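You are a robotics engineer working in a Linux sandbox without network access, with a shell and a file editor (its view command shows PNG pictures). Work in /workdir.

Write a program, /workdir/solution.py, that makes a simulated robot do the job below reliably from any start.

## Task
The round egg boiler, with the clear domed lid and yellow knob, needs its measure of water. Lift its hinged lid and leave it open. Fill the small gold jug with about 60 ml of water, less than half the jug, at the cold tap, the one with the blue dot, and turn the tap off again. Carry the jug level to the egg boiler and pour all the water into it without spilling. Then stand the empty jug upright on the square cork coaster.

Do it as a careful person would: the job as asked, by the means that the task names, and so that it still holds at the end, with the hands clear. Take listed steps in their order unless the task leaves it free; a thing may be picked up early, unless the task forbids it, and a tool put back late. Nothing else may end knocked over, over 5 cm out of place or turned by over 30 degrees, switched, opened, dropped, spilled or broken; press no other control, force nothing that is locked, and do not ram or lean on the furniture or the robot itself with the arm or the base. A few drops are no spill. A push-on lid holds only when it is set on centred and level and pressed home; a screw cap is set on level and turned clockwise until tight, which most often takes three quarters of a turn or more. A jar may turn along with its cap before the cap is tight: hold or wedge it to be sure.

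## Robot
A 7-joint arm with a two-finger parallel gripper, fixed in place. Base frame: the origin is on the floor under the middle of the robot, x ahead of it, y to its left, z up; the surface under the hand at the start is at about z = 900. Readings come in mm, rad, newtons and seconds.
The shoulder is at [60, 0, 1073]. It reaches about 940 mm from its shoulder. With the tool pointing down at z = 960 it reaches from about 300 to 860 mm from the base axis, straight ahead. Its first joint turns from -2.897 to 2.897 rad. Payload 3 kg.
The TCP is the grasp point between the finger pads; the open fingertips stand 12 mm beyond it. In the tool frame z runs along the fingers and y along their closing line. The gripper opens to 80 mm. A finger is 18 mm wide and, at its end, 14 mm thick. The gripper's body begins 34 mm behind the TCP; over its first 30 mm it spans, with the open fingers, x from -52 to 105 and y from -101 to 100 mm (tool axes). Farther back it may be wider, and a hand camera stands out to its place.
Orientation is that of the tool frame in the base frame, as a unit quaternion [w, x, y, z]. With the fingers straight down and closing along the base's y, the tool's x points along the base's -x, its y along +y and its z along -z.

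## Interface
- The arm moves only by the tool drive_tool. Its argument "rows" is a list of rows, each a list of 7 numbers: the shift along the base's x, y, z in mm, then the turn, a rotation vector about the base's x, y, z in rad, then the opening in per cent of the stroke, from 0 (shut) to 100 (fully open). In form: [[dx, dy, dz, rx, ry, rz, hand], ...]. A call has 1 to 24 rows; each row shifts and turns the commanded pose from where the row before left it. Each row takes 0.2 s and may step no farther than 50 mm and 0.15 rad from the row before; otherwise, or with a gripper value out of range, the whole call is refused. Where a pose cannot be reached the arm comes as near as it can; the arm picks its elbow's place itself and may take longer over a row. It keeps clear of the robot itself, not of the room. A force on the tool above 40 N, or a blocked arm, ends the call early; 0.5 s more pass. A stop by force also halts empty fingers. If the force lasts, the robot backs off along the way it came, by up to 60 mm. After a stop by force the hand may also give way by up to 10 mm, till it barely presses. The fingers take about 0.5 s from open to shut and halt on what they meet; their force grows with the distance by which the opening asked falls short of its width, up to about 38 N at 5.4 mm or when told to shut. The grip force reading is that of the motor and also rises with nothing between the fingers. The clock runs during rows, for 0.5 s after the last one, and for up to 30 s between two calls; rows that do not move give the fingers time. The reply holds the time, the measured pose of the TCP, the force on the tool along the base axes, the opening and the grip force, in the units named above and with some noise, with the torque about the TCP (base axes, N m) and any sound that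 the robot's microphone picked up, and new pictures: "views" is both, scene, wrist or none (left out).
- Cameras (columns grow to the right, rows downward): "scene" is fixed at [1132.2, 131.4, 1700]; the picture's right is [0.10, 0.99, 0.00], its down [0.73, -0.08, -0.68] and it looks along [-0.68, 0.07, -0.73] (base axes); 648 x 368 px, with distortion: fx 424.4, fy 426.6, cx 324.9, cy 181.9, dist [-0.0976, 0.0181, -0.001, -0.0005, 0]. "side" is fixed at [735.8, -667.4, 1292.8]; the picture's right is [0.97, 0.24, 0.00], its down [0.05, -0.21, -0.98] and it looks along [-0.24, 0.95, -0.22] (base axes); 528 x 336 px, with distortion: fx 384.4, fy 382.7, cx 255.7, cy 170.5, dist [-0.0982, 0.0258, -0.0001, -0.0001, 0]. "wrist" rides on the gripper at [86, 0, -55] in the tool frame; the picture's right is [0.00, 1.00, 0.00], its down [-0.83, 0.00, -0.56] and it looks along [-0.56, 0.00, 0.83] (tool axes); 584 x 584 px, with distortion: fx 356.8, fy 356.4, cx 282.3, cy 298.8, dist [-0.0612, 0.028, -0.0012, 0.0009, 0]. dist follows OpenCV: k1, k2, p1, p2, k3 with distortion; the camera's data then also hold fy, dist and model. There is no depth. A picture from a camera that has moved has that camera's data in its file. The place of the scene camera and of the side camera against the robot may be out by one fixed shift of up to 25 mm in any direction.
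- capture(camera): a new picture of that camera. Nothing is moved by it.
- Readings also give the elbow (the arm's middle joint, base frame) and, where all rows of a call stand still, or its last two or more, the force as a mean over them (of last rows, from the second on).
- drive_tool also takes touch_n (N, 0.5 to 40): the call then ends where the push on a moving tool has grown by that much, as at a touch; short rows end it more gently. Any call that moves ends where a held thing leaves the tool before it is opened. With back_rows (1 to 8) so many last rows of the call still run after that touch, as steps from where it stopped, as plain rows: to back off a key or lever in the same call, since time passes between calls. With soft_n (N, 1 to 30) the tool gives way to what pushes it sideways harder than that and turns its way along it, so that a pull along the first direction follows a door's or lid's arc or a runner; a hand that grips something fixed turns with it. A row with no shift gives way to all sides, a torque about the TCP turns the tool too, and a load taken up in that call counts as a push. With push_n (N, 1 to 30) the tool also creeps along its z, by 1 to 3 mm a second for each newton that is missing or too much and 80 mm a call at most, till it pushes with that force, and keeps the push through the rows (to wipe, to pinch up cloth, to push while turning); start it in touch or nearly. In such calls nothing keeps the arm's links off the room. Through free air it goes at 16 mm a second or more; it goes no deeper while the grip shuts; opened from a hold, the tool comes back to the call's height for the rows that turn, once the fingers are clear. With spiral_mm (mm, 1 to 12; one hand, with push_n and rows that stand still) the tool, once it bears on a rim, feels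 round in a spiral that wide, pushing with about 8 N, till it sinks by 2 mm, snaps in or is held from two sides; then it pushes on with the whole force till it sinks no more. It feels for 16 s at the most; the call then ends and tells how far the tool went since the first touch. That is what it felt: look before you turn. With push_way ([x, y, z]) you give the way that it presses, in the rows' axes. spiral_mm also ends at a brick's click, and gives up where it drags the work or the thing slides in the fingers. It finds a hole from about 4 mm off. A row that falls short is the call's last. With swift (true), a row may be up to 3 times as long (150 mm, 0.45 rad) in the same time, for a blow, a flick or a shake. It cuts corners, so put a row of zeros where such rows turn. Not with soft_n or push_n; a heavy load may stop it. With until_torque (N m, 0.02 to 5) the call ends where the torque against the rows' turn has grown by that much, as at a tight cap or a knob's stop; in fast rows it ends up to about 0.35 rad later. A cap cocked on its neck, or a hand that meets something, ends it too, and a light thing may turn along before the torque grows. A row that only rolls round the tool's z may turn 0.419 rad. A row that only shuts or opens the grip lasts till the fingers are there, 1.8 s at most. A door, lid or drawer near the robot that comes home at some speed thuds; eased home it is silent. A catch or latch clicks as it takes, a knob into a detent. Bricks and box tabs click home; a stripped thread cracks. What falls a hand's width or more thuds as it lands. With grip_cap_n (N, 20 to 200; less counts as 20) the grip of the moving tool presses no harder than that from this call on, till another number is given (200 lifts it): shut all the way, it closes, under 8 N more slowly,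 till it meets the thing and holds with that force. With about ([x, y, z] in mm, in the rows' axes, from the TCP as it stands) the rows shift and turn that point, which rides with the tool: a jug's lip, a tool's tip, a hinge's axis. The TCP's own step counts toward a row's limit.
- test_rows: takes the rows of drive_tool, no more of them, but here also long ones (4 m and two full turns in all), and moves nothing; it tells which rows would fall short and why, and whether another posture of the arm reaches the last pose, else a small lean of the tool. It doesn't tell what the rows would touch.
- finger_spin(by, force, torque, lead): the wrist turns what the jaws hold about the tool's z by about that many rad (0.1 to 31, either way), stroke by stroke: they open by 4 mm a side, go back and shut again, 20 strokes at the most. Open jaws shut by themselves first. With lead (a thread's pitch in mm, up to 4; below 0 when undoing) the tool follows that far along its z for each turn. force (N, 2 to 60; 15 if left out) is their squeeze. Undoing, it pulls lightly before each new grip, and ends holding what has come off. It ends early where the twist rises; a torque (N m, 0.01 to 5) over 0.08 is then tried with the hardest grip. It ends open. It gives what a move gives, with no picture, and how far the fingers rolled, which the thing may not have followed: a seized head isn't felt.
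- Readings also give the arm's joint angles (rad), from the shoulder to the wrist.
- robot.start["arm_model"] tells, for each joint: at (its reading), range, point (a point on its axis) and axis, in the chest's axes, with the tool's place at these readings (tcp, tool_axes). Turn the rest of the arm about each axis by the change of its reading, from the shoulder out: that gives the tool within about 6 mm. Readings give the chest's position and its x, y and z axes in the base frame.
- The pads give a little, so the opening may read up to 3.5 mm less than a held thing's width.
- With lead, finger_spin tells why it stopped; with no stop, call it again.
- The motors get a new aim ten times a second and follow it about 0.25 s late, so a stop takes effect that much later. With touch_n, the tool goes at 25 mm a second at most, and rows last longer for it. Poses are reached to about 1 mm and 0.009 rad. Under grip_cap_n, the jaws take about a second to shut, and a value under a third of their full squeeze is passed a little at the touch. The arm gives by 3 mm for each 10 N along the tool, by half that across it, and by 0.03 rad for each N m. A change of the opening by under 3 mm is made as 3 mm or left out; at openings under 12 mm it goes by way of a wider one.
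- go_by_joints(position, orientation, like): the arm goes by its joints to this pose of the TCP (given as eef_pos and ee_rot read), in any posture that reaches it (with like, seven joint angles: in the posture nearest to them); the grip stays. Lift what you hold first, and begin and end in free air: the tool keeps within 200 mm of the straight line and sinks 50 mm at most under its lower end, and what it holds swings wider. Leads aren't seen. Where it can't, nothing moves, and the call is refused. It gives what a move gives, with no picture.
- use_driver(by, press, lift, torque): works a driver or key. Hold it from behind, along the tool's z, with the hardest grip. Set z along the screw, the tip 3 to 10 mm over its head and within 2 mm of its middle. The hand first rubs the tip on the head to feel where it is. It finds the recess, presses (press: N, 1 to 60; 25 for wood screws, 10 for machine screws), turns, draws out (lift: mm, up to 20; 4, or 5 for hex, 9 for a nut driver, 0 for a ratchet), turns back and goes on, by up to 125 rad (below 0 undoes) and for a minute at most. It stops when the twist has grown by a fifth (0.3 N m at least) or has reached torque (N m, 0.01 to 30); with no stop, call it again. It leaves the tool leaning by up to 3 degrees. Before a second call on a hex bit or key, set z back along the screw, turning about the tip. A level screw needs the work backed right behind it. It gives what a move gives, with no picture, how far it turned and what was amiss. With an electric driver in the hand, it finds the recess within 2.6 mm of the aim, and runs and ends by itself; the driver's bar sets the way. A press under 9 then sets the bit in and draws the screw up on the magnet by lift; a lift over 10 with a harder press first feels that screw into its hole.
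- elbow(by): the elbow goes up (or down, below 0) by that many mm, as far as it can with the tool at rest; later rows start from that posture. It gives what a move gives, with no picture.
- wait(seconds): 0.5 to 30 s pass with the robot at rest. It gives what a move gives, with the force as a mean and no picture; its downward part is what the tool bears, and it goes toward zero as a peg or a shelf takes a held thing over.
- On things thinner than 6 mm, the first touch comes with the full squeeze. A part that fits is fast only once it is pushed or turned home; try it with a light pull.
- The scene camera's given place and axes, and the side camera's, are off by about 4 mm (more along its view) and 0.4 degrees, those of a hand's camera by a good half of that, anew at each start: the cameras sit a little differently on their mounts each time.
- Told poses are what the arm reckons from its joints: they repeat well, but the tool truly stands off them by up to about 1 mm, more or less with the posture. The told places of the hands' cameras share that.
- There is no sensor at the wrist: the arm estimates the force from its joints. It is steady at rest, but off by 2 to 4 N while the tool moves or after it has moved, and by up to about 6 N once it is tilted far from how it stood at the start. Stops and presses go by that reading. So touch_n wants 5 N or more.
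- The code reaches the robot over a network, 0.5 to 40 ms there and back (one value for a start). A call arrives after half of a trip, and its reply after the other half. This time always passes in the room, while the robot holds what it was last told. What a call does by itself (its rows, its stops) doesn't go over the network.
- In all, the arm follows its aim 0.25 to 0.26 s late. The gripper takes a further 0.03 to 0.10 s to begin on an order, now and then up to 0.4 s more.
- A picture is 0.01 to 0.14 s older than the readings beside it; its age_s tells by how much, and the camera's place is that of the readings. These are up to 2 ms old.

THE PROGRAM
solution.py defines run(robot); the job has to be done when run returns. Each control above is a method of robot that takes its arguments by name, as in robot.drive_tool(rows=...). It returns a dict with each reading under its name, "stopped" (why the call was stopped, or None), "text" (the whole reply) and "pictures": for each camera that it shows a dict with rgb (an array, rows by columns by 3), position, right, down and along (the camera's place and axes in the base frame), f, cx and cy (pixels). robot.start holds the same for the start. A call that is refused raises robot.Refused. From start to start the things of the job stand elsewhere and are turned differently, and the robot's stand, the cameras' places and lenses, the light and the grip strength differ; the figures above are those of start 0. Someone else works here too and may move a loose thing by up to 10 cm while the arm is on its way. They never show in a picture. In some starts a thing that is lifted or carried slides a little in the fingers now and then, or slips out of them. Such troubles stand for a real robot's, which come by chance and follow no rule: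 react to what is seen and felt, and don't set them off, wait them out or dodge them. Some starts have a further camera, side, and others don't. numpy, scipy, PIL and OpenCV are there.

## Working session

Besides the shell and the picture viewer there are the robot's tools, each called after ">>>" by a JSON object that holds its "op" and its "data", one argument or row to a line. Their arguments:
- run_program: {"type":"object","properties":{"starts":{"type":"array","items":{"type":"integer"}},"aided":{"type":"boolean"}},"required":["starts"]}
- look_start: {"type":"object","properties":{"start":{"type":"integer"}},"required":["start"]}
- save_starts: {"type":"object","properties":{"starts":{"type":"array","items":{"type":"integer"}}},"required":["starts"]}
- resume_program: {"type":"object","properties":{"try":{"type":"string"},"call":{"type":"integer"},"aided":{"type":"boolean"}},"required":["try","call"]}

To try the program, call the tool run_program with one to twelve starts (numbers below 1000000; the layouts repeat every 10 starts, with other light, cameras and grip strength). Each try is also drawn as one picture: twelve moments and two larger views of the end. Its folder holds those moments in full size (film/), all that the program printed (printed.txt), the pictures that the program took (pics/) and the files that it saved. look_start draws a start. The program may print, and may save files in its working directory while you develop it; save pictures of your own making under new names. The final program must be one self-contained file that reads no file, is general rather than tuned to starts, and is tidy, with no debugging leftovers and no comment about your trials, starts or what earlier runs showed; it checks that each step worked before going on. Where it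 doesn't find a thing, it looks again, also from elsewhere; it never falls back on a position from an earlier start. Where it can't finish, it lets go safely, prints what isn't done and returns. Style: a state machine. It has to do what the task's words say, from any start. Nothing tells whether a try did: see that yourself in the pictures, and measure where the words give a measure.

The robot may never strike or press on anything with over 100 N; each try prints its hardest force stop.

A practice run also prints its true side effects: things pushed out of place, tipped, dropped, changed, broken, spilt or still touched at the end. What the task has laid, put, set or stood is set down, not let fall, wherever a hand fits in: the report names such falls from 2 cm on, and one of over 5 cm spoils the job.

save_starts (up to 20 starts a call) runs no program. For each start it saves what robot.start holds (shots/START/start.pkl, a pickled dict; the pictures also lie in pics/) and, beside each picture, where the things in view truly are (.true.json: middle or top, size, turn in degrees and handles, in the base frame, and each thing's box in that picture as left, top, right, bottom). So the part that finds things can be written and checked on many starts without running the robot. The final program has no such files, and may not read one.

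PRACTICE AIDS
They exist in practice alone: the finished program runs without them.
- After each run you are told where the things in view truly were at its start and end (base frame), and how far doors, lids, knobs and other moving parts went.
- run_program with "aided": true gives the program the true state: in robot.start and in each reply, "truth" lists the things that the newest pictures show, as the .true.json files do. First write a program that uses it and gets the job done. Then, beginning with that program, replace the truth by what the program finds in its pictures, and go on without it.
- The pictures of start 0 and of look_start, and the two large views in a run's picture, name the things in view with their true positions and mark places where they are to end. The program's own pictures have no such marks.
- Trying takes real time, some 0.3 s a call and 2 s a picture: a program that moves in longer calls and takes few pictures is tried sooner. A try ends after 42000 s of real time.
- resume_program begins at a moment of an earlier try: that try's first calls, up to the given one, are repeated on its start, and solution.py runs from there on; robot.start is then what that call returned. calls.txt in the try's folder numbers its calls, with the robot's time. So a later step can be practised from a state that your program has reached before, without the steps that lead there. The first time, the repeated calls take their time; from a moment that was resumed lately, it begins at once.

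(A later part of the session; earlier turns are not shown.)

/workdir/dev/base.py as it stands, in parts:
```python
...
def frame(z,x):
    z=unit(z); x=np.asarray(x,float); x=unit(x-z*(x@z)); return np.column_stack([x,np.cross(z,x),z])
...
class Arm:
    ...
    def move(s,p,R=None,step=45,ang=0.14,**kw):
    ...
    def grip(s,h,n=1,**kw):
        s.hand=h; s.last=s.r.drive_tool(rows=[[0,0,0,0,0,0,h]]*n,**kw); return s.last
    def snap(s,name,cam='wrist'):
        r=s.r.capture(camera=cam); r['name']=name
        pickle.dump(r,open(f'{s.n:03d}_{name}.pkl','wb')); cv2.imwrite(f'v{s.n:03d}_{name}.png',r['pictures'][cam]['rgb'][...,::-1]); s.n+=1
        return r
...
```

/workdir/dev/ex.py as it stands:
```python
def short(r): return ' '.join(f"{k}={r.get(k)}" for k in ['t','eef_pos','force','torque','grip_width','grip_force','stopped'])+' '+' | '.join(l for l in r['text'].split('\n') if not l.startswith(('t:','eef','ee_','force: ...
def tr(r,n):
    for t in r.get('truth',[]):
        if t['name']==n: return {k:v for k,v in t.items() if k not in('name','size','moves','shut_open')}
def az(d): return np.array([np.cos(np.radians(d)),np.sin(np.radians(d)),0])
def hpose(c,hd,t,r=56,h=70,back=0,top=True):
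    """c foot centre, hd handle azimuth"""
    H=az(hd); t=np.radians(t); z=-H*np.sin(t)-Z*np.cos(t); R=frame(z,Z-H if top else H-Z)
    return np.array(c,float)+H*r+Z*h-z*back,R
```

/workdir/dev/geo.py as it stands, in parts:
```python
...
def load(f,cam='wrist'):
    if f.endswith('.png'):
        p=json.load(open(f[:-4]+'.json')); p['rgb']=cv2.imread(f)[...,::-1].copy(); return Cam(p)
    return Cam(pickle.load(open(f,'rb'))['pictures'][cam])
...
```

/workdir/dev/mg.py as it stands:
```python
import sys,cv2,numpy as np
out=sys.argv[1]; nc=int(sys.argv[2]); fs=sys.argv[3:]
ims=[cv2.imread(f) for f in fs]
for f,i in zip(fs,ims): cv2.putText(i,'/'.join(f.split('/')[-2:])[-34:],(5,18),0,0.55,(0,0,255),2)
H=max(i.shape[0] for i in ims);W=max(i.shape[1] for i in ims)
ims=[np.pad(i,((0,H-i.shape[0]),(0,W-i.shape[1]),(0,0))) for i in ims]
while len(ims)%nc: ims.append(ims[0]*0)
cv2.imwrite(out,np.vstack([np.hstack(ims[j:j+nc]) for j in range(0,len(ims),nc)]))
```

```bash
cd /workdir; cat > dev/lay.py <<'E'
import pickle, numpy as np, json,glob,sys
def truth(i):
    T={}
    for f in glob.glob(f'/workdir/shots/{i}/pics/*.true.json'):
        for t in json.load(open(f))['things']: T[t['name']]=t
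    return T
if __name__=='__main__':
  for i in range(20):
    s=pickle.load(open(f'shots/{i}/start.pkl','rb')); T=truth(i)
    j=T['gilt cream jug']; b=T['egg boiler']; l=T['egg boiler lid']; c=T['cork coaster']; t=T.get('cold tap')
    f=lambda p:'(%4d,%4d) r%3d az%4d'%(p[0],p[1],np.hypot(p[0]-60,p[1]),np.degrees(np.arctan2(p[1],p[0]-60)))
    hd=np.degrees(np.arctan2(l['pivot'][1]-l['centre'][1],l['pivot'][0]-l['centre'][0]))
    print(i,'jug',f(j['centre']),'h',j['yaw'],'| boil',f(l['centre']),'hinge %4d'%hd,'| co',f(c['centre']),'| tap',f(t['pivot']) if t else None, t and round(np.degrees(np.arctan2(t['pivot'][1]-t['handles'][0][1],t['pivot'][0]-t['handles'][0][0]))), list(T.keys()-{'gilt cream jug','egg boiler','egg boiler lid','cork coaster','cold tap'}), s['eef_pos'], 'side' in s['pictures'])
E
python3 dev/lay.py; cat dev/e5.py dev/e6.py dev/e7.py
```

```text
0 jug ( 763, -60) r705 az  -4 h -62.0 | boil ( 733, 177) r695 az  14 hinge  -28 | co ( 478,  52) r421 az   7 | tap None None [] [511.1, -94.9, 1293.3] True
1 jug ( 468, 422) r586 az  45 h -60.0 | boil ( 365, 616) r687 az  63 hinge  101 | co ( 316, 428) r498 az  59 | tap ( 100, 816) r816 az  87 90 [] [139.3, 464.7, 1314.1] True
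2 jug ( 453, 387) r551 az  44 h -25.0 | boil ( 351, 646) r708 az  65 hinge  163 | co ( 292, 449) r505 az  62 | tap None None [] [347.5, 357.6, 1320.9] True
3 jug ( 258,-698) r725 az -74 h -168.0 | boil ( 565,-583) r771 az -49 hinge   -6 | co ( 258,-527) r562 az -69 | tap None None [] [275.5, -332.1, 1319.2] True
4 jug ( 589, 132) r545 az  14 h -31.0 | boil ( 761, 368) r791 az  27 hinge  -25 | co ( 433, 248) r447 az  33 | tap None None [] [442.8, 31.7, 1345.6] True
5 jug ( 567, 387) r637 az  37 h -32.0 | boil ( 539, 585) r756 az  50 hinge  167 | co ( 233, 386) r422 az  65 | tap (  50, 766) r766 az  90 90 ['hot tap'] [-83.7, 488.7, 1249.3] True
6 jug ( 297, 351) r423 az  55 h -46.0 | boil ( 554, 437) r659 az  41 hinge    1 | co ( 143, 354) r363 az  76 | tap None None [] [350.9, 247.7, 1346.9] True
7 jug ( 469,  93) r419 az  12 h 112.0 | boil ( 640, 354) r679 az  31 hinge  -46 | co ( 385, 302) r443 az  42 | tap None None [] [442.8, 0.0, 1286.6] True
8 jug ( 684, 494) r795 az  38 h -92.0 | boil ( 511, 602) r752 az  53 hinge   78 | co ( 464, 317) r513 az  38 | tap None None [] [477.9, 198.0, 1317.7] True
9 jug ( 371,-813) r870 az -69 h -179.0 | boil ( 527,-568) r735 az -50 hinge  -14 | co ( 333,-596) r655 az -65 | tap ( 766,-350) r787 az -26 0 ['egg boiler switch'] [430.0, -302.4, 1306.1] True
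10 jug ( 763, -60) r705 az  -4 h -62.0 | boil ( 733, 177) r695 az  14 hinge  -28 | co ( 478,  52) r421 az   7 | tap None None ['hot tap'] [292.3, 421.8, 1339.8] True
11 jug ( 468, 422) r586 az  45 h -60.0 | boil ( 365, 616) r687 az  63 hinge  101 | co ( 316, 428) r498 az  59 | tap None None ['egg boiler switch'] [389.2, 353.4, 1315.6] True
12 jug ( 453, 387) r551 az  44 h -25.0 | boil ( 351, 646) r708 az  65 hinge  163 | co ( 292, 449) r505 az  62 | tap ( 100, 816) r816 az  87 90 ['hot tap'] [49.9, 553.7, 1289.4] True
13 jug ( 258,-698) r725 az -74 h -168.0 | boil ( 565,-583) r771 az -49 hinge   -6 | co ( 258,-527) r562 az -69 | tap None None [] [188.1, -324.7, 1335.0] True
14 jug ( 589, 132) r545 az  14 h -31.0 | boil ( 761, 368) r791 az  27 hinge  -25 | co ( 433, 248) r447 az  33 | tap None None [] [551.5, -30.5, 1341.3] True
15 jug ( 567, 387) r637 az  37 h -32.0 | boil ( 540, 585) r756 az  50 hinge  167 | co ( 233, 386) r422 az  65 | tap None None [] [387.4, 272.3, 1321.8] True
16 jug ( 297, 351) r423 az  55 h -46.0 | boil ( 554, 437) r659 az  41 hinge    1 | co ( 143, 354) r363 az  76 | tap None None ['egg boiler switch'] [241.0, 388.8, 1308.7] True
17 jug ( 469,  94) r419 az  12 h 113.0 | boil ( 640, 354) r679 az  31 hinge  -46 | co ( 385, 302) r443 az  42 | tap None None [] [467.6, 87.3, 1325.7] True
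18 jug ( 684, 494) r795 az  38 h -92.0 | boil ( 510, 603) r752 az  53 hinge   77 | co ( 464, 317) r513 az  38 | tap ( 150, 766) r771 az  83 90 ['egg boiler switch'] [278.4, 462.9, 1253.8] True
19 jug ( 371,-813) r870 az -69 h -179.0 | boil ( 527,-568) r735 az -50 hinge  -14 | co ( 333,-596) r655 az -65 | tap ( 766,-350) r787 az -26 0 ['sink plug', 'hot tap', 'dish rack'] [505.5, -68.0, 1263.4] True
def run(robot):
    a=Arm(robot); k=Kin(robot.start)
    J='gilt cream jug'
    j=tr(robot.start,J)
    def st(tag):
        global jj
        r=a.snap(tag); jj=tr(r,J) or tr(robot.capture(camera='scene'),J); print(tag,a.last['t'],a.last['grip_width'],a.last['grip_force'],jj); return jj
    for r,h,t in [(56,70,45),(43,73,45),(43,72,20),(62,56,50),(50,66,40),(0,68,10),(0,72,0)]:
        print('=====',r,h,t)
        c=np.array(j['centre'])-az(j['yaw'])*17.5; c[2]=900
        p,R=hpose(c,j['yaw'],t,r,h,back=70)
        a.hand=50 if r else 100
        a.move([a.p[0],a.p[1],max(a.p[2],1100)]); a.move([p[0],p[1],1100],R); a.move(p,R)
        p,R=hpose(c,j['yaw'],t,r,h)
        a.move(p,R,step=20); print(short(a.last))
        a.grip(0,3); st('grip')
        a.move(p+[0,0,40],step=10); st('up')
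        for i in range(3):
            a.last=robot.wait(seconds=6); st('w')
        a.move(p+[0,0,10],step=10); a.move(p+[0,0,-1],step=2,touch_n=5); st('down')
        a.grip(50 if r else 100,4); j=st('rel')
        a.move(a.p-R[:,2]*60,step=20)
def run(robot):
    a=Arm(robot); k=Kin(robot.start)
    J='gilt cream jug'
    j=tr(robot.start,J); c=np.array(j['centre'])-az(j['yaw'])*17.5; c[2]=900
    def hp(c,hd,back=0): return hpose(c,hd,40,48,69,back,False)
    def mv(*x,**kw):
        p=x[0]; a.move(*x,**kw); assert np.linalg.norm(np.array(a.last['eef_pos'])-p)<5, a.last['text']
    p,R=hp(c,j['yaw'],80)
    a.hand=50; mv(p+[0,0,120],R); mv(p,R); a.snap('pre')
    mv(*hp(c,j['yaw']),step=20); print(short(a.last)); a.snap('at')
    a.grip(0,3); print(short(a.last)); print(tr(a.snap('grip'),J))
    mv(a.p+[0,0,130],step=25); print(short(a.last)); print(tr(a.snap('up'),J))
    out=np.array([100,816-137,743.])
    mv(*hp([60,620,1030],-115),step=25); print(short(a.last)); print(tr(a.snap('over'),J))
    mv(*hp([70,630,850],-115),step=20); print(short(a.last));
    mv(*hp(out+[0,0,15],-115),step=15); print(short(a.last)); print(tr(a.snap('in'),J))
    a.move(a.p-[0,0,25],step=3,touch_n=5); print(short(a.last)); print(tr(a.snap('down'),J))
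    a.grip(50,3); print(tr(a.snap('rel'),J))
    mv(a.p-a.R[:,2]*50,step=15); mv(a.p+[-10,-20,300],step=25); print(short(a.last)); print(tr(a.snap('clear'),J))
    a.snap('sc','scene')
    pv=np.array([100,816,1049.])
    def lev(th,back=0,t=40):
        H=az(-90+th); z=-H*np.sin(np.radians(t))-Z*np.cos(np.radians(t)); return pv+H*75-z*back,frame(z,H-Z)
    mv(*lev(0,60)); a.snap('tap0'); mv(*lev(0),step=15); print(short(a.last)); print(a.snap('tap1')['truth'])
def run(robot):
    print(list(robot.start))
    a=Arm(robot); a.hand=50
    J='gilt cream jug'
    def mv(*x,**kw):
        p=x[0]; a.move(*x,**kw); assert np.linalg.norm(np.array(a.last['eef_pos'])-p)<5, a.last['text']
    pv=np.array([100,816,1049.])
    def lev(th,back=0,t=40):
        H=az(-90+th); z=-H*np.sin(np.radians(t))-Z*np.cos(np.radians(t)); return pv+H*75-z*back,frame(z,H-Z)
    a.last=robot.capture(camera='scene'); a.last=robot.wait(seconds=.5); a.sync()
    a.grip(0,3,grip_cap_n=20); print(short(a.last))
    for th in [3,6,9,12,15,20]:
        mv(*lev(th)); print(th,short(a.last)); r=a.snap('t%d'%th); print(tr(r,'cold tap'),tr(r,J)); a.snap('s%d'%th,'scene')
    a.grip(50); mv(*lev(20,80))
    for tgt,d,dist in [([100,675,850],[.5,.6,-1],330),([100,675,830],[.15,.3,-1],300),([100,675,900],[1,.7,-.7],260)]:
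        mv(*look_pose(tgt,d,dist,[-d[0],-d[1],0])); print(short(a.last)); r=a.snap('look'); print(tr(r,'cold tap'),tr(r,J))
    mv(a.p+[0,0,60]);mv(*lev(20,80)); mv(*lev(20),step=20); a.grip(0,3)
    for th in [15,10,5,0,-2]:
        a.move(*lev(th)); print(th,short(a.last)); r=a.snap('t%d'%th); print(tr(r,'cold tap'),tr(r,J))
    a.grip(50); mv(*lev(0,80))
    for tgt,d,dist in [([100,675,830],[.15,.3,-1],300)]:
        mv(*look_pose(tgt,d,dist,[-d[0],-d[1],0])); print(short(a.last)); r=a.snap('look'); print(tr(r,'cold tap'),tr(r,J))
```

View /workdir/dev/m_wrist.png

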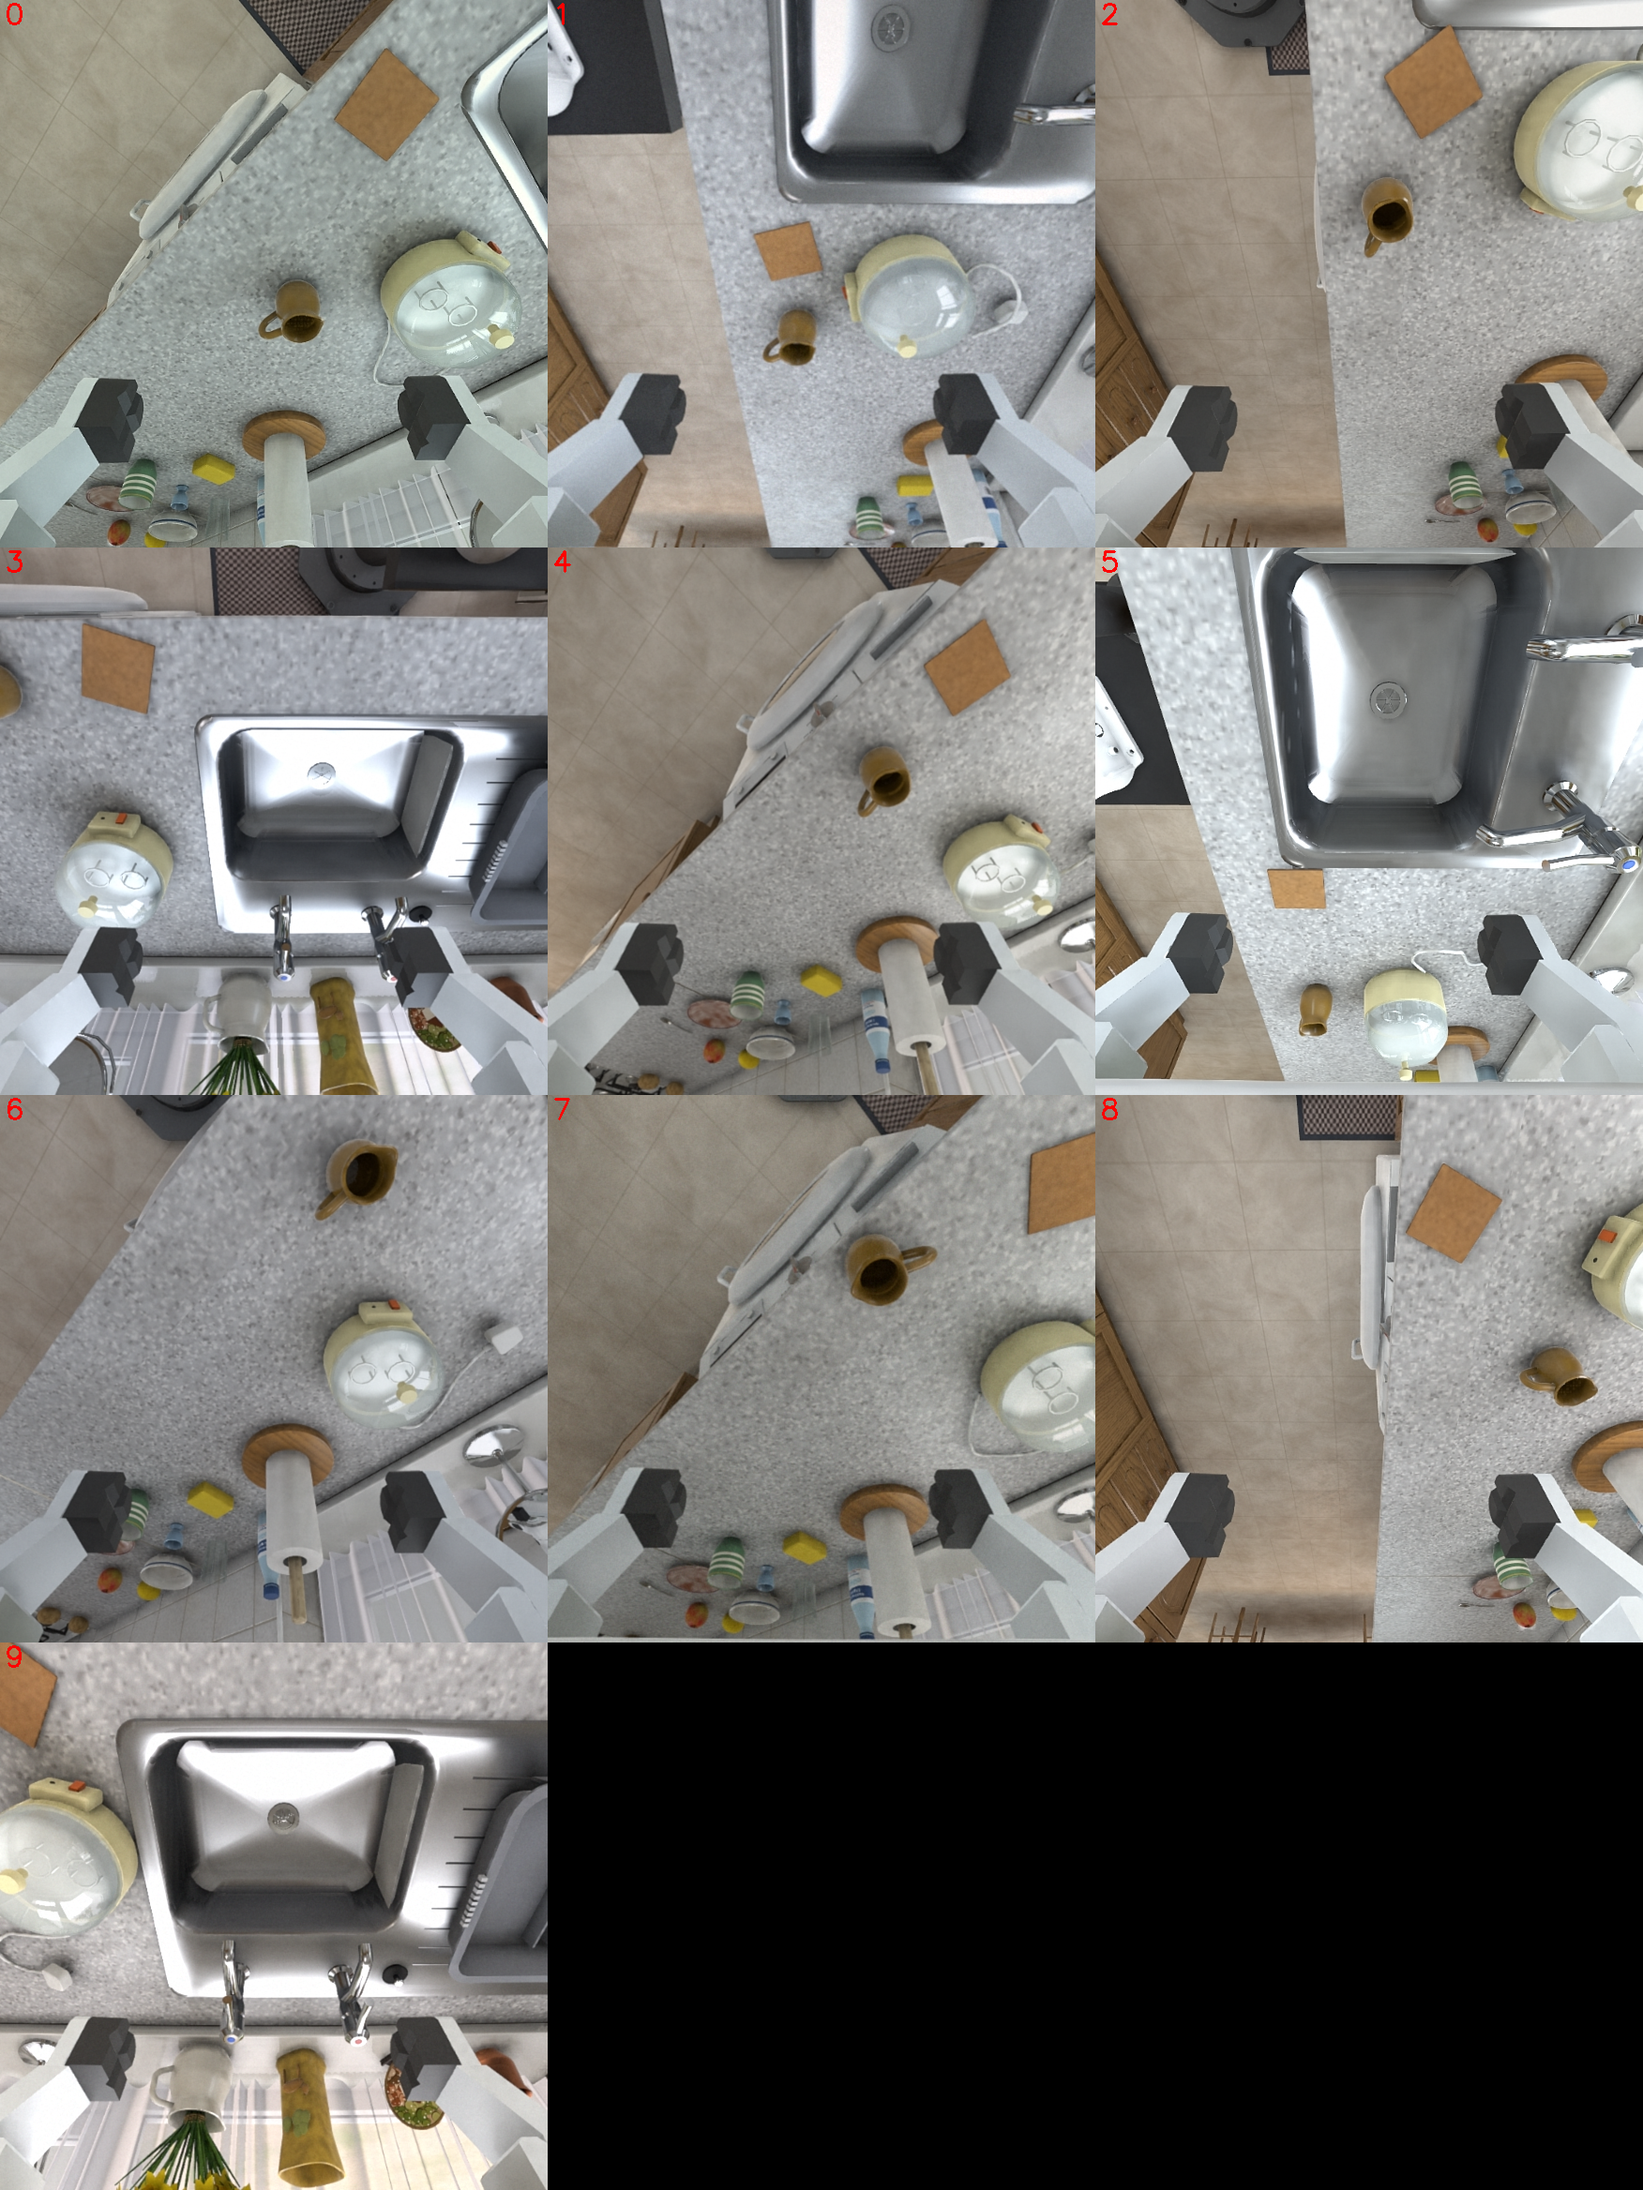

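```bash
cd /workdir; cat > dev/e9.py <<'E'
def run(robot):
    a=Arm(robot); a.hand=50
    J='gilt cream jug'
    j=tr(robot.start,J)
    def mv(*x,**kw):
        p=x[0]; a.move(*x,**kw); assert np.linalg.norm(np.array(a.last['eef_pos'])-p)<5, a.last['text']
    pv=np.array([100,816,1049.])
    def lev(th,back=0,t=40):
        H=az(-90+th); z=-H*np.sin(np.radians(t))-Z*np.cos(np.radians(t)); return pv+H*75-z*back,frame(z,H-Z)
    mv(*lev(0,120)); a.snap('before'); mv(*lev(0),step=20); a.grip(0,3,grip_cap_n=20); a.snap('lev0')
    mv(*lev(8)); print(tr(a.snap('lev8'),'cold tap')); a.grip(50,2); mv(*lev(0,120)); a.snap('after')
    def hp(c,hd,back=0): return hpose(c,hd,40,48,69,back,False)
    j=tr(robot.capture(camera='scene'),J)
    c=np.array(j['centre'])-az(j['yaw'])*17.5; c[2]=900
    p,R=hp(c,j['yaw'],80)
    mv(p+[0,0,120],R); mv(p,R); j=tr(a.snap('pre'),J); c=np.array(j['centre'])-az(j['yaw'])*17.5; c[2]=900
    mv(*hp(c,j['yaw'],80)); mv(*hp(c,j['yaw']),step=20)
    a.grip(0,3,grip_cap_n=200); print(short(a.last)); print(tr(a.snap('grip'),J))
    mv(a.p+[0,0,40],step=25); print(short(a.last)); print(tr(a.snap('up'),J))
    mv(*hp([100,500,940],-90),step=30)
    mv(*hp([100,610,940],-90),step=30)
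    mv(*hp([100,610,870],-90),step=20); print(short(a.last)); print(tr(a.snap('in'),J))
    log=[]
    def w(n,s):
        for i in range(n):
            r=robot.wait(seconds=s); log.append({k:v for k,v in r.items() if k not in('pictures','truth')})
    w(10,1); print(log[-1]['text'])
    mv(*hp([100,676,870],-90),step=30)
    w(8,1); a.snap('fill'); a.snap('fillsc','scene'); w(40,.5); w(25,1); a.snap('full')
    mv(*hp([100,610,870],-90),step=30); w(5,1)
    pickle.dump(log,open('log.pkl','wb'))
E
cat dev/base.py dev/kin.py dev/ex.py dev/e9.py > solution.py
```

```text
(no output)
```

>>> {"op": "run_program", "data": {
  "starts": [11],
  "aided": true
}}

```text
start 11: the program ran to its end; ended at 142 s after 117 calls; force stops 0; side effects: gilt cream jug is still touched; picture: runs/011_start11/film.png
truly, at the start (base frame, mm): egg boiler lid middle [365.0, 616.0, 1014.0], turned to -0.0 degrees (shut 0.0, open 95.0); gilt cream jug middle [468.0, 422.0, 943.0], turned -60.0 degrees; egg boiler middle [366.0, 612.0, 935.0], turned 12.0 degrees; cork coaster middle [316.0, 428.0, 902.0], turned -166.0 degrees; egg boiler switch middle [374.0, 518.0, 932.0], turned to 0.0 degrees (shut 0.0, open 18.0)
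truly, at the end (base frame, mm): egg boiler lid middle [365.0, 616.0, 1014.0], turned to -0.0 degrees (shut 0.0, open 95.0); gilt cream jug middle [102.0, 593.0, 912.0], turned -90.0 degrees; egg boiler middle [366.0, 612.0, 935.0], turned 12.0 degrees; cork coaster middle [316.0, 428.0, 902.0], turned -166.0 degrees; cold tap middle [102.0, 805.0, 1035.0], turned to 8.5 degrees (shut 0.0, open 90.0); egg boiler switch middle [374.0, 518.0, 932.0], turned to 0.0 degrees (shut 0.0, open 18.0); hot tap middle [-90.0, 811.0, 1035.0], turned to 0.0 degrees (shut 0.0, open 90.0); egg boiler cord middle [409.0, 769.0, 934.0]; sink plug middle [-190.0, 820.0, 918.0], turned 90.0 degrees; egg boiler plug middle [416.0, 810.0, 921.0], turned 86.0 degrees; soap drawer middle [451.0, 361.0, 767.0], slid to 0.0 (shut 0.0, open 180.0)
truly, parts that move: egg boiler lid turns from 0 (shut) to 95 (open) degrees: -0 at the start, -0 to -0 on the way, -0 at the end; egg boiler switch turns from 0 (shut) to 18 (open) degrees: 0 at the start, 0 to 0 on the way, 0 at the end; cold tap turns from 0 (shut) to 90 (open) degrees: 0 at the start, 0 to 8.5 on the way, 8.5 at the end; hot tap turns from 0 (shut) to 90 (open) degrees: 0 at the start, 0 to 0 on the way, 0 at the end; third net curtain turns from -4 (shut) to 80 (open) degrees: -0 at the start, -0 to -0 on the way, -0 at the end; soap drawer slides from 0 (shut) to 180 (open) mm: 0 at the start, 0 to 0 on the way, 0 at the end
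{'centre': [102.0, 805.0, 1035.0], 'handles': [[109.0, 755.0, 1047.0]], 'axis': [0.0, 0.0, 1.0], 'pivot': [100.0, 816.0, 903.0], 'now': 8.5}
t=18.3 eef_pos=[484.4, 395.3, 969.4] force=[-0.1, 0.5, -0.2] torque=[0.29, 0.21, 0.01] grip_width=11.9 grip_force=44.0 stopped=None mean force: [-0.11, 0.59, -0.17] | joint angles: [0.747, 0.241, -0.171, 2.091, 0.922, 1.007, -2.108]
{'centre': [468.0, 423.0, 943.0], 'yaw': -60.0, 'tilt': 0, 'foot_top_z': [900.0, 986.0], 'handles': [[492.0, 383.0, 958.0]]}
t=19.3 eef_pos=[483.6, 395.2, 1010.0] force=[0.1, 1.8, -3.3] torque=[0.24, 0.15, -0.14] grip_width=11.9 grip_force=43.7 stopped=None joint angles: [0.744, 0.175, -0.173, 2.075, 0.867, 1.056, -2.033]
{'centre': [468.0, 423.0, 983.0], 'yaw': -60.0, 'tilt': 0, 'foot_top_z': [940.0, 1026.0], 'handles': [[491.0, 383.0, 998.0]]}
t=25.4 eef_pos=[100.3, 560.9, 939.7] force=[1.5, 4.2, -1.7] torque=[0.0, 0.28, 0.21] grip_width=11.9 grip_force=43.9 stopped=None joint angles: [1.581, 0.229, 0.052, 2.175, 2.292, -0.066, -2.251]
{'centre': [101.0, 594.0, 913.0], 'yaw': -90.0, 'tilt': 0, 'foot_top_z': [870.0, 956.0], 'handles': [[101.0, 547.0, 928.0]]}
t: 40.6
eef_pos: [100.6, 560.9, 940.0]
ee_rot: [0.242, -0.664, 0.665, 0.241]
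force: [1.3, 3.5, -2.0]
mean force: [1.33, 3.44, -2.0]
torque: [-0.03, 0.35, 0.2]
grip_width: 11.9
grip_force: 43.8
joint angles: [1.581, 0.229, 0.052, 2.175, 2.29, -0.066, -2.251]
elbow: [54.0, 152.0, 1361.9]
chest position: [-0.0, -0.1, 1073.1]
chest axes: [[1.0, 0.0, 0.0], [0.0, 1.0, 0.0], [0.0, 0.0, 1.0]]
```

```bash
cd /workdir; python3 -c "
import pickle,numpy as np
L=pickle.load(open('runs/011_start11/log.pkl','rb'))
print(L[0].keys())
for r in L: print(r['t'],r.get('mean force'),r['force'],r['torque'],r['eef_pos'])
"; ls runs/011_start11; python3 dev/mg.py dev/m.png 3 runs/011_start11/v*.png
```

```text
dict_keys(['stopped', 'text', 't', 'eef_pos', 'ee_rot', 'force', 'mean force', 'torque', 'grip_width', 'grip_force', 'joint angles', 'elbow', 'chest position', 'chest axes'])
27.0 [1.43, 3.5, -2.03] [1.4, 3.5, -2.1] [-0.03, 0.35, 0.18] [100.6, 560.9, 940.0]
28.5 [1.41, 3.47, -2.04] [1.4, 3.5, -2.0] [-0.03, 0.36, 0.19] [100.6, 560.9, 940.0]
30.0 [1.39, 3.46, -2.04] [1.4, 3.4, -2.0] [-0.02, 0.36, 0.19] [100.6, 560.9, 940.0]
31.5 [1.39, 3.43, -2.02] [1.4, 3.4, -2.0] [-0.02, 0.35, 0.19] [100.6, 560.9, 940.0]
33.0 [1.39, 3.42, -2.03] [1.3, 3.4, -2.0] [-0.03, 0.36, 0.19] [100.6, 560.9, 940.0]
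34.5 [1.38, 3.44, -2.03] [1.3, 3.5, -2.1] [-0.02, 0.35, 0.17] [100.6, 560.9, 940.0]
36.0 [1.35, 3.43, -2.04] [1.4, 3.4, -2.0] [-0.02, 0.35, 0.17] [100.6, 560.9, 940.0]
37.6 [1.34, 3.44, -2.02] [1.3, 3.5, -2.0] [-0.02, 0.35, 0.2] [100.6, 560.9, 940.0]
39.1 [1.34, 3.44, -2.01] [1.3, 3.4, -2.0] [-0.02, 0.35, 0.21] [100.6, 560.9, 940.0]
40.6 [1.33, 3.44, -2.0] [1.3, 3.5, -2.0] [-0.03, 0.35, 0.2] [100.6, 560.9, 940.0]
43.2 [-0.22, 0.69, -2.98] [-0.2, 0.7, -3.0] [0.19, 0.2, -0.14] [101.1, 626.9, 939.8]
44.8 [-0.22, 0.7, -3.03] [-0.3, 0.6, -3.1] [0.18, 0.23, -0.13] [101.1, 626.9, 939.7]
46.3 [-0.22, 0.7, -3.1] [-0.3, 0.7, -3.1] [0.19, 0.21, -0.15] [101.1, 626.9, 939.7]
47.8 [-0.23, 0.68, -3.17] [-0.2, 0.7, -3.2] [0.16, 0.21, -0.15] [101.1, 626.9, 939.7]
49.3 [-0.22, 0.69, -3.24] [-0.2, 0.7, -3.4] [0.18, 0.21, -0.14] [101.1, 626.9, 939.6]
50.8 [-0.2, 0.69, -3.33] [-0.1, 0.6, -3.4] [0.18, 0.24, -0.13] [101.1, 626.9, 939.6]
52.3 [-0.18, 0.69, -3.39] [-0.2, 0.6, -3.4] [0.16, 0.22, -0.14] [101.1, 626.9, 939.6]
53.8 [-0.17, 0.69, -3.47] [-0.2, 0.7, -3.5] [0.16, 0.22, -0.14] [101.1, 626.9, 939.5]
54.9 [-0.19, 0.7, -3.55] [-0.2, 0.7, -3.5] [0.14, 0.21, -0.14] [101.1, 626.9, 939.5]
55.9 [-0.18, 0.68, -3.59] [-0.1, 0.7, -3.6] [0.16, 0.25, -0.13] [101.1, 626.8, 939.5]
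57.0 [-0.17, 0.69, -3.65] [-0.1, 0.6, -3.8] [0.16, 0.24, -0.14] [100.9, 626.7, 939.2]
58.0 [-0.16, 0.67, -3.69] [-0.2, 0.7, -3.7] [0.14, 0.21, -0.14] [100.8, 626.7, 939.2]
59.0 [-0.15, 0.68, -3.73] [-0.2, 0.7, -3.7] [0.15, 0.24, -0.13] [100.8, 626.7, 939.2]
60.0 [-0.13, 0.68, -3.77] [-0.2, 0.6, -3.8] [0.15, 0.21, -0.14] [100.8, 626.7, 939.2]
61.0 [-0.13, 0.67, -3.83] [-0.1, 0.7, -3.8] [0.16, 0.22, -0.13] [100.8, 626.7, 939.1]
62.0 [-0.13, 0.65, -3.88] [-0.1, 0.6, -3.9] [0.14, 0.23, -0.14] [100.8, 626.7, 939.1]
63.0 [-0.13, 0.64, -3.94] [-0.1, 0.7, -3.9] [0.15, 0.23, -0.13] [100.8, 626.7, 939.1]
64.0 [-0.15, 0.64, -4.0] [-0.2, 0.6, -4.1] [0.14, 0.22, -0.15] [100.8, 626.7, 939.1]
65.1 [-0.14, 0.64, -4.06] [-0.1, 0.8, -4.1] [0.13, 0.23, -0.13] [100.8, 626.7, 939.0]
66.1 [-0.16, 0.67, -4.12] [-0.1, 0.7, -4.3] [0.14, 0.23, -0.15] [100.8, 626.7, 939.0]
67.1 [-0.14, 0.66, -4.14] [-0.2, 0.7, -4.3] [0.13, 0.22, -0.15] [100.8, 626.7, 939.0]
68.1 [-0.14, 0.67, -4.2] [-0.1, 0.6, -4.3] [0.14, 0.23, -0.11] [100.8, 626.7, 939.0]
69.1 [-0.14, 0.68, -4.24] [-0.2, 0.7, -4.3] [0.11, 0.24, -0.15] [100.8, 626.7, 938.9]
70.1 [-0.13, 0.66, -4.3] [-0.2, 0.7, -4.3] [0.11, 0.22, -0.15] [100.8, 626.7, 938.9]
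71.2 [-0.15, 0.66, -4.37] [0.0, 0.6, -4.5] [0.12, 0.22, -0.13] [100.8, 626.7, 938.9]
72.2 [-0.14, 0.66, -4.41] [-0.1, 0.6, -4.4] [0.13, 0.24, -0.13] [100.8, 626.7, 938.9]
73.2 [-0.13, 0.65, -4.46] [-0.2, 0.6, -4.6] [0.1, 0.22, -0.14] [100.8, 626.7, 938.8]
74.2 [-0.13, 0.65, -4.51] [-0.1, 0.6, -4.5] [0.11, 0.22, -0.13] [100.8, 626.7, 938.8]
75.2 [-0.12, 0.64, -4.57] [-0.1, 0.6, -4.6] [0.11, 0.24, -0.14] [100.8, 626.7, 938.8]
76.2 [-0.13, 0.64, -4.63] [-0.1, 0.7, -4.6] [0.1, 0.24, -0.14] [100.8, 626.7, 938.7]
77.2 [-0.13, 0.62, -4.69] [-0.2, 0.5, -4.8] [0.12, 0.22, -0.14] [100.8, 626.7, 938.7]
78.2 [-0.12, 0.65, -4.74] [-0.1, 0.4, -4.8] [0.14, 0.2, -0.12] [100.8, 626.7, 938.7]
79.3 [-0.1, 0.65, -4.78] [-0.1, 0.6, -4.8] [0.1, 0.23, -0.14] [100.8, 626.7, 938.7]
80.3 [-0.11, 0.66, -4.8] [-0.1, 0.6, -4.7] [0.09, 0.24, -0.13] [100.8, 626.7, 938.7]
81.3 [-0.11, 0.66, -4.8] [-0.2, 0.7, -4.8] [0.09, 0.21, -0.13] [100.8, 626.7, 938.7]
82.3 [-0.12, 0.66, -4.82] [-0.2, 0.6, -4.9] [0.11, 0.23, -0.13] [100.8, 626.7, 938.7]
83.3 [-0.13, 0.66, -4.83] [-0.1, 0.7, -4.8] [0.1, 0.22, -0.14] [100.7, 626.7, 938.7]
84.3 [-0.13, 0.66, -4.83] [-0.1, 0.7, -4.9] [0.11, 0.23, -0.14] [100.8, 626.7, 938.7]
85.3 [-0.13, 0.71, -4.82] [-0.1, 0.8, -4.8] [0.09, 0.24, -0.16] [100.8, 626.6, 938.7]
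86.4 [-0.12, 0.71, -4.82] [-0.2, 0.7, -4.8] [0.09, 0.25, -0.13] [100.8, 626.6, 938.7]
87.4 [-0.12, 0.73, -4.83] [-0.1, 0.7, -4.9] [0.1, 0.23, -0.14] [100.7, 626.7, 938.7]
88.4 [-0.1, 0.73, -4.83] [-0.1, 0.7, -4.8] [0.08, 0.21, -0.13] [100.7, 626.7, 938.7]
89.4 [-0.11, 0.74, -4.83] [-0.1, 0.7, -4.9] [0.09, 0.24, -0.13] [100.7, 626.7, 938.7]
90.4 [-0.12, 0.74, -4.84] [0.0, 0.7, -4.9] [0.11, 0.23, -0.13] [100.7, 626.7, 938.7]
91.4 [-0.13, 0.74, -4.83] [-0.1, 0.7, -4.8] [0.1, 0.23, -0.13] [100.8, 626.6, 938.7]
92.4 [-0.11, 0.73, -4.83] [0.0, 0.7, -4.8] [0.12, 0.23, -0.13] [100.8, 626.7, 938.7]
93.5 [-0.11, 0.74, -4.82] [-0.2, 0.7, -4.9] [0.09, 0.22, -0.12] [100.8, 626.6, 938.7]
94.5 [-0.14, 0.73, -4.83] [-0.1, 0.7, -4.7] [0.1, 0.21, -0.14] [100.8, 626.6, 938.7]
96.0 [-0.14, 0.73, -4.83] [-0.1, 0.6, -4.8] [0.1, 0.24, -0.14] [100.8, 626.7, 938.7]
97.5 [-0.14, 0.71, -4.84] [-0.2, 0.7, -4.9] [0.1, 0.22, -0.14] [100.8, 626.6, 938.7]
99.0 [-0.13, 0.7, -4.86] [-0.2, 0.7, -4.8] [0.11, 0.21, -0.16] [100.8, 626.6, 938.7]
100.5 [-0.14, 0.7, -4.85] [-0.1, 0.7, -5.0] [0.1, 0.21, -0.14] [100.8, 626.6, 938.7]
102.0 [-0.13, 0.69, -4.86] [-0.1, 0.7, -4.9] [0.1, 0.25, -0.15] [100.7, 626.7, 938.7]
103.5 [-0.13, 0.69, -4.86] [0.0, 0.7, -4.9] [0.1, 0.23, -0.11] [100.8, 626.6, 938.7]
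105.1 [-0.12, 0.68, -4.87] [-0.1, 0.8, -4.9] [0.1, 0.22, -0.13] [100.7, 626.7, 938.7]
106.6 [-0.12, 0.69, -4.86] [-0.2, 0.7, -4.8] [0.1, 0.22, -0.13] [100.8, 626.7, 938.7]
108.1 [-0.12, 0.69, -4.87] [-0.2, 0.7, -4.9] [0.1, 0.22, -0.14] [100.7, 626.7, 938.7]
109.6 [-0.11, 0.68, -4.86] [-0.3, 0.6, -4.9] [0.11, 0.22, -0.15] [100.8, 626.6, 938.7]
111.1 [-0.12, 0.67, -4.86] [-0.1, 0.8, -4.9] [0.08, 0.21, -0.13] [100.7, 626.7, 938.7]
112.6 [-0.13, 0.67, -4.85] [-0.2, 0.6, -4.9] [0.08, 0.23, -0.16] [100.8, 626.6, 938.7]
114.2 [-0.13, 0.68, -4.84] [-0.2, 0.7, -4.8] [0.08, 0.22, -0.14] [100.8, 626.6, 938.7]
115.7 [-0.13, 0.68, -4.85] [-0.1, 0.7, -4.7] [0.07, 0.22, -0.14] [100.8, 626.7, 938.7]
117.2 [-0.14, 0.68, -4.84] [-0.2, 0.7, -4.8] [0.09, 0.21, -0.16] [100.8, 626.6, 938.7]
118.7 [-0.14, 0.68, -4.83] [-0.2, 0.7, -4.7] [0.1, 0.2, -0.14] [100.7, 626.7, 938.7]
120.2 [-0.16, 0.69, -4.83] [-0.1, 0.8, -4.8] [0.1, 0.22, -0.14] [100.8, 626.7, 938.7]
121.7 [-0.15, 0.69, -4.85] [-0.2, 0.7, -4.9] [0.12, 0.22, -0.11] [100.8, 626.7, 938.7]
123.2 [-0.15, 0.7, -4.85] [-0.1, 0.7, -4.9] [0.1, 0.21, -0.14] [100.7, 626.7, 938.7]
124.8 [-0.16, 0.71, -4.84] [-0.2, 0.8, -4.9] [0.08, 0.22, -0.15] [100.8, 626.7, 938.7]
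126.3 [-0.16, 0.71, -4.84] [-0.2, 0.7, -4.9] [0.1, 0.22, -0.13] [100.8, 626.7, 938.7]
127.8 [-0.16, 0.69, -4.81] [-0.2, 0.7, -4.7] [0.09, 0.22, -0.13] [100.7, 626.7, 938.7]
129.3 [-0.15, 0.71, -4.81] [-0.1, 0.6, -4.8] [0.11, 0.24, -0.13] [100.8, 626.7, 938.7]
130.8 [-0.15, 0.71, -4.82] [-0.2, 0.7, -4.9] [0.1, 0.22, -0.14] [100.7, 626.7, 938.7]
132.3 [-0.13, 0.71, -4.81] [-0.1, 0.7, -4.9] [0.12, 0.22, -0.12] [100.7, 626.7, 938.7]
135.8 [0.04, 1.03, -2.85] [0.1, 1.0, -2.8] [-0.05, 0.25, -0.16] [101.2, 561.0, 939.6]
137.3 [0.04, 1.04, -2.83] [0.0, 0.9, -2.8] [-0.01, 0.27, -0.17] [101.1, 561.0, 939.6]
138.8 [0.04, 1.03, -2.82] [0.1, 1.0, -2.9] [-0.03, 0.28, -0.17] [101.1, 561.0, 939.6]
140.3 [0.05, 1.02, -2.82] [0.1, 1.0, -2.8] [-0.03, 0.27, -0.16] [101.1, 561.0, 939.6]
141.8 [0.02, 1.02, -2.8] [0.0, 1.0, -2.7] [-0.04, 0.25, -0.16] [101.1, 561.0, 939.6]
000_before.pkl
001_lev0.pkl
002_lev8.pkl
003_after.pkl
004_pre.pkl
005_grip.pkl
006_up.pkl
007_in.pkl
008_fill.pkl
009_fillsc.pkl
010_full.pkl
calls.txt
film
film.png
log.pkl
pics
printed.txt
solution.py
v000_before.png
v001_lev0.png
v002_lev8.png
v003_after.png
v004_pre.png
v005_grip.png
v006_up.png
v007_in.png
v008_fill.png
v009_fillsc.png
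v010_full.png
```

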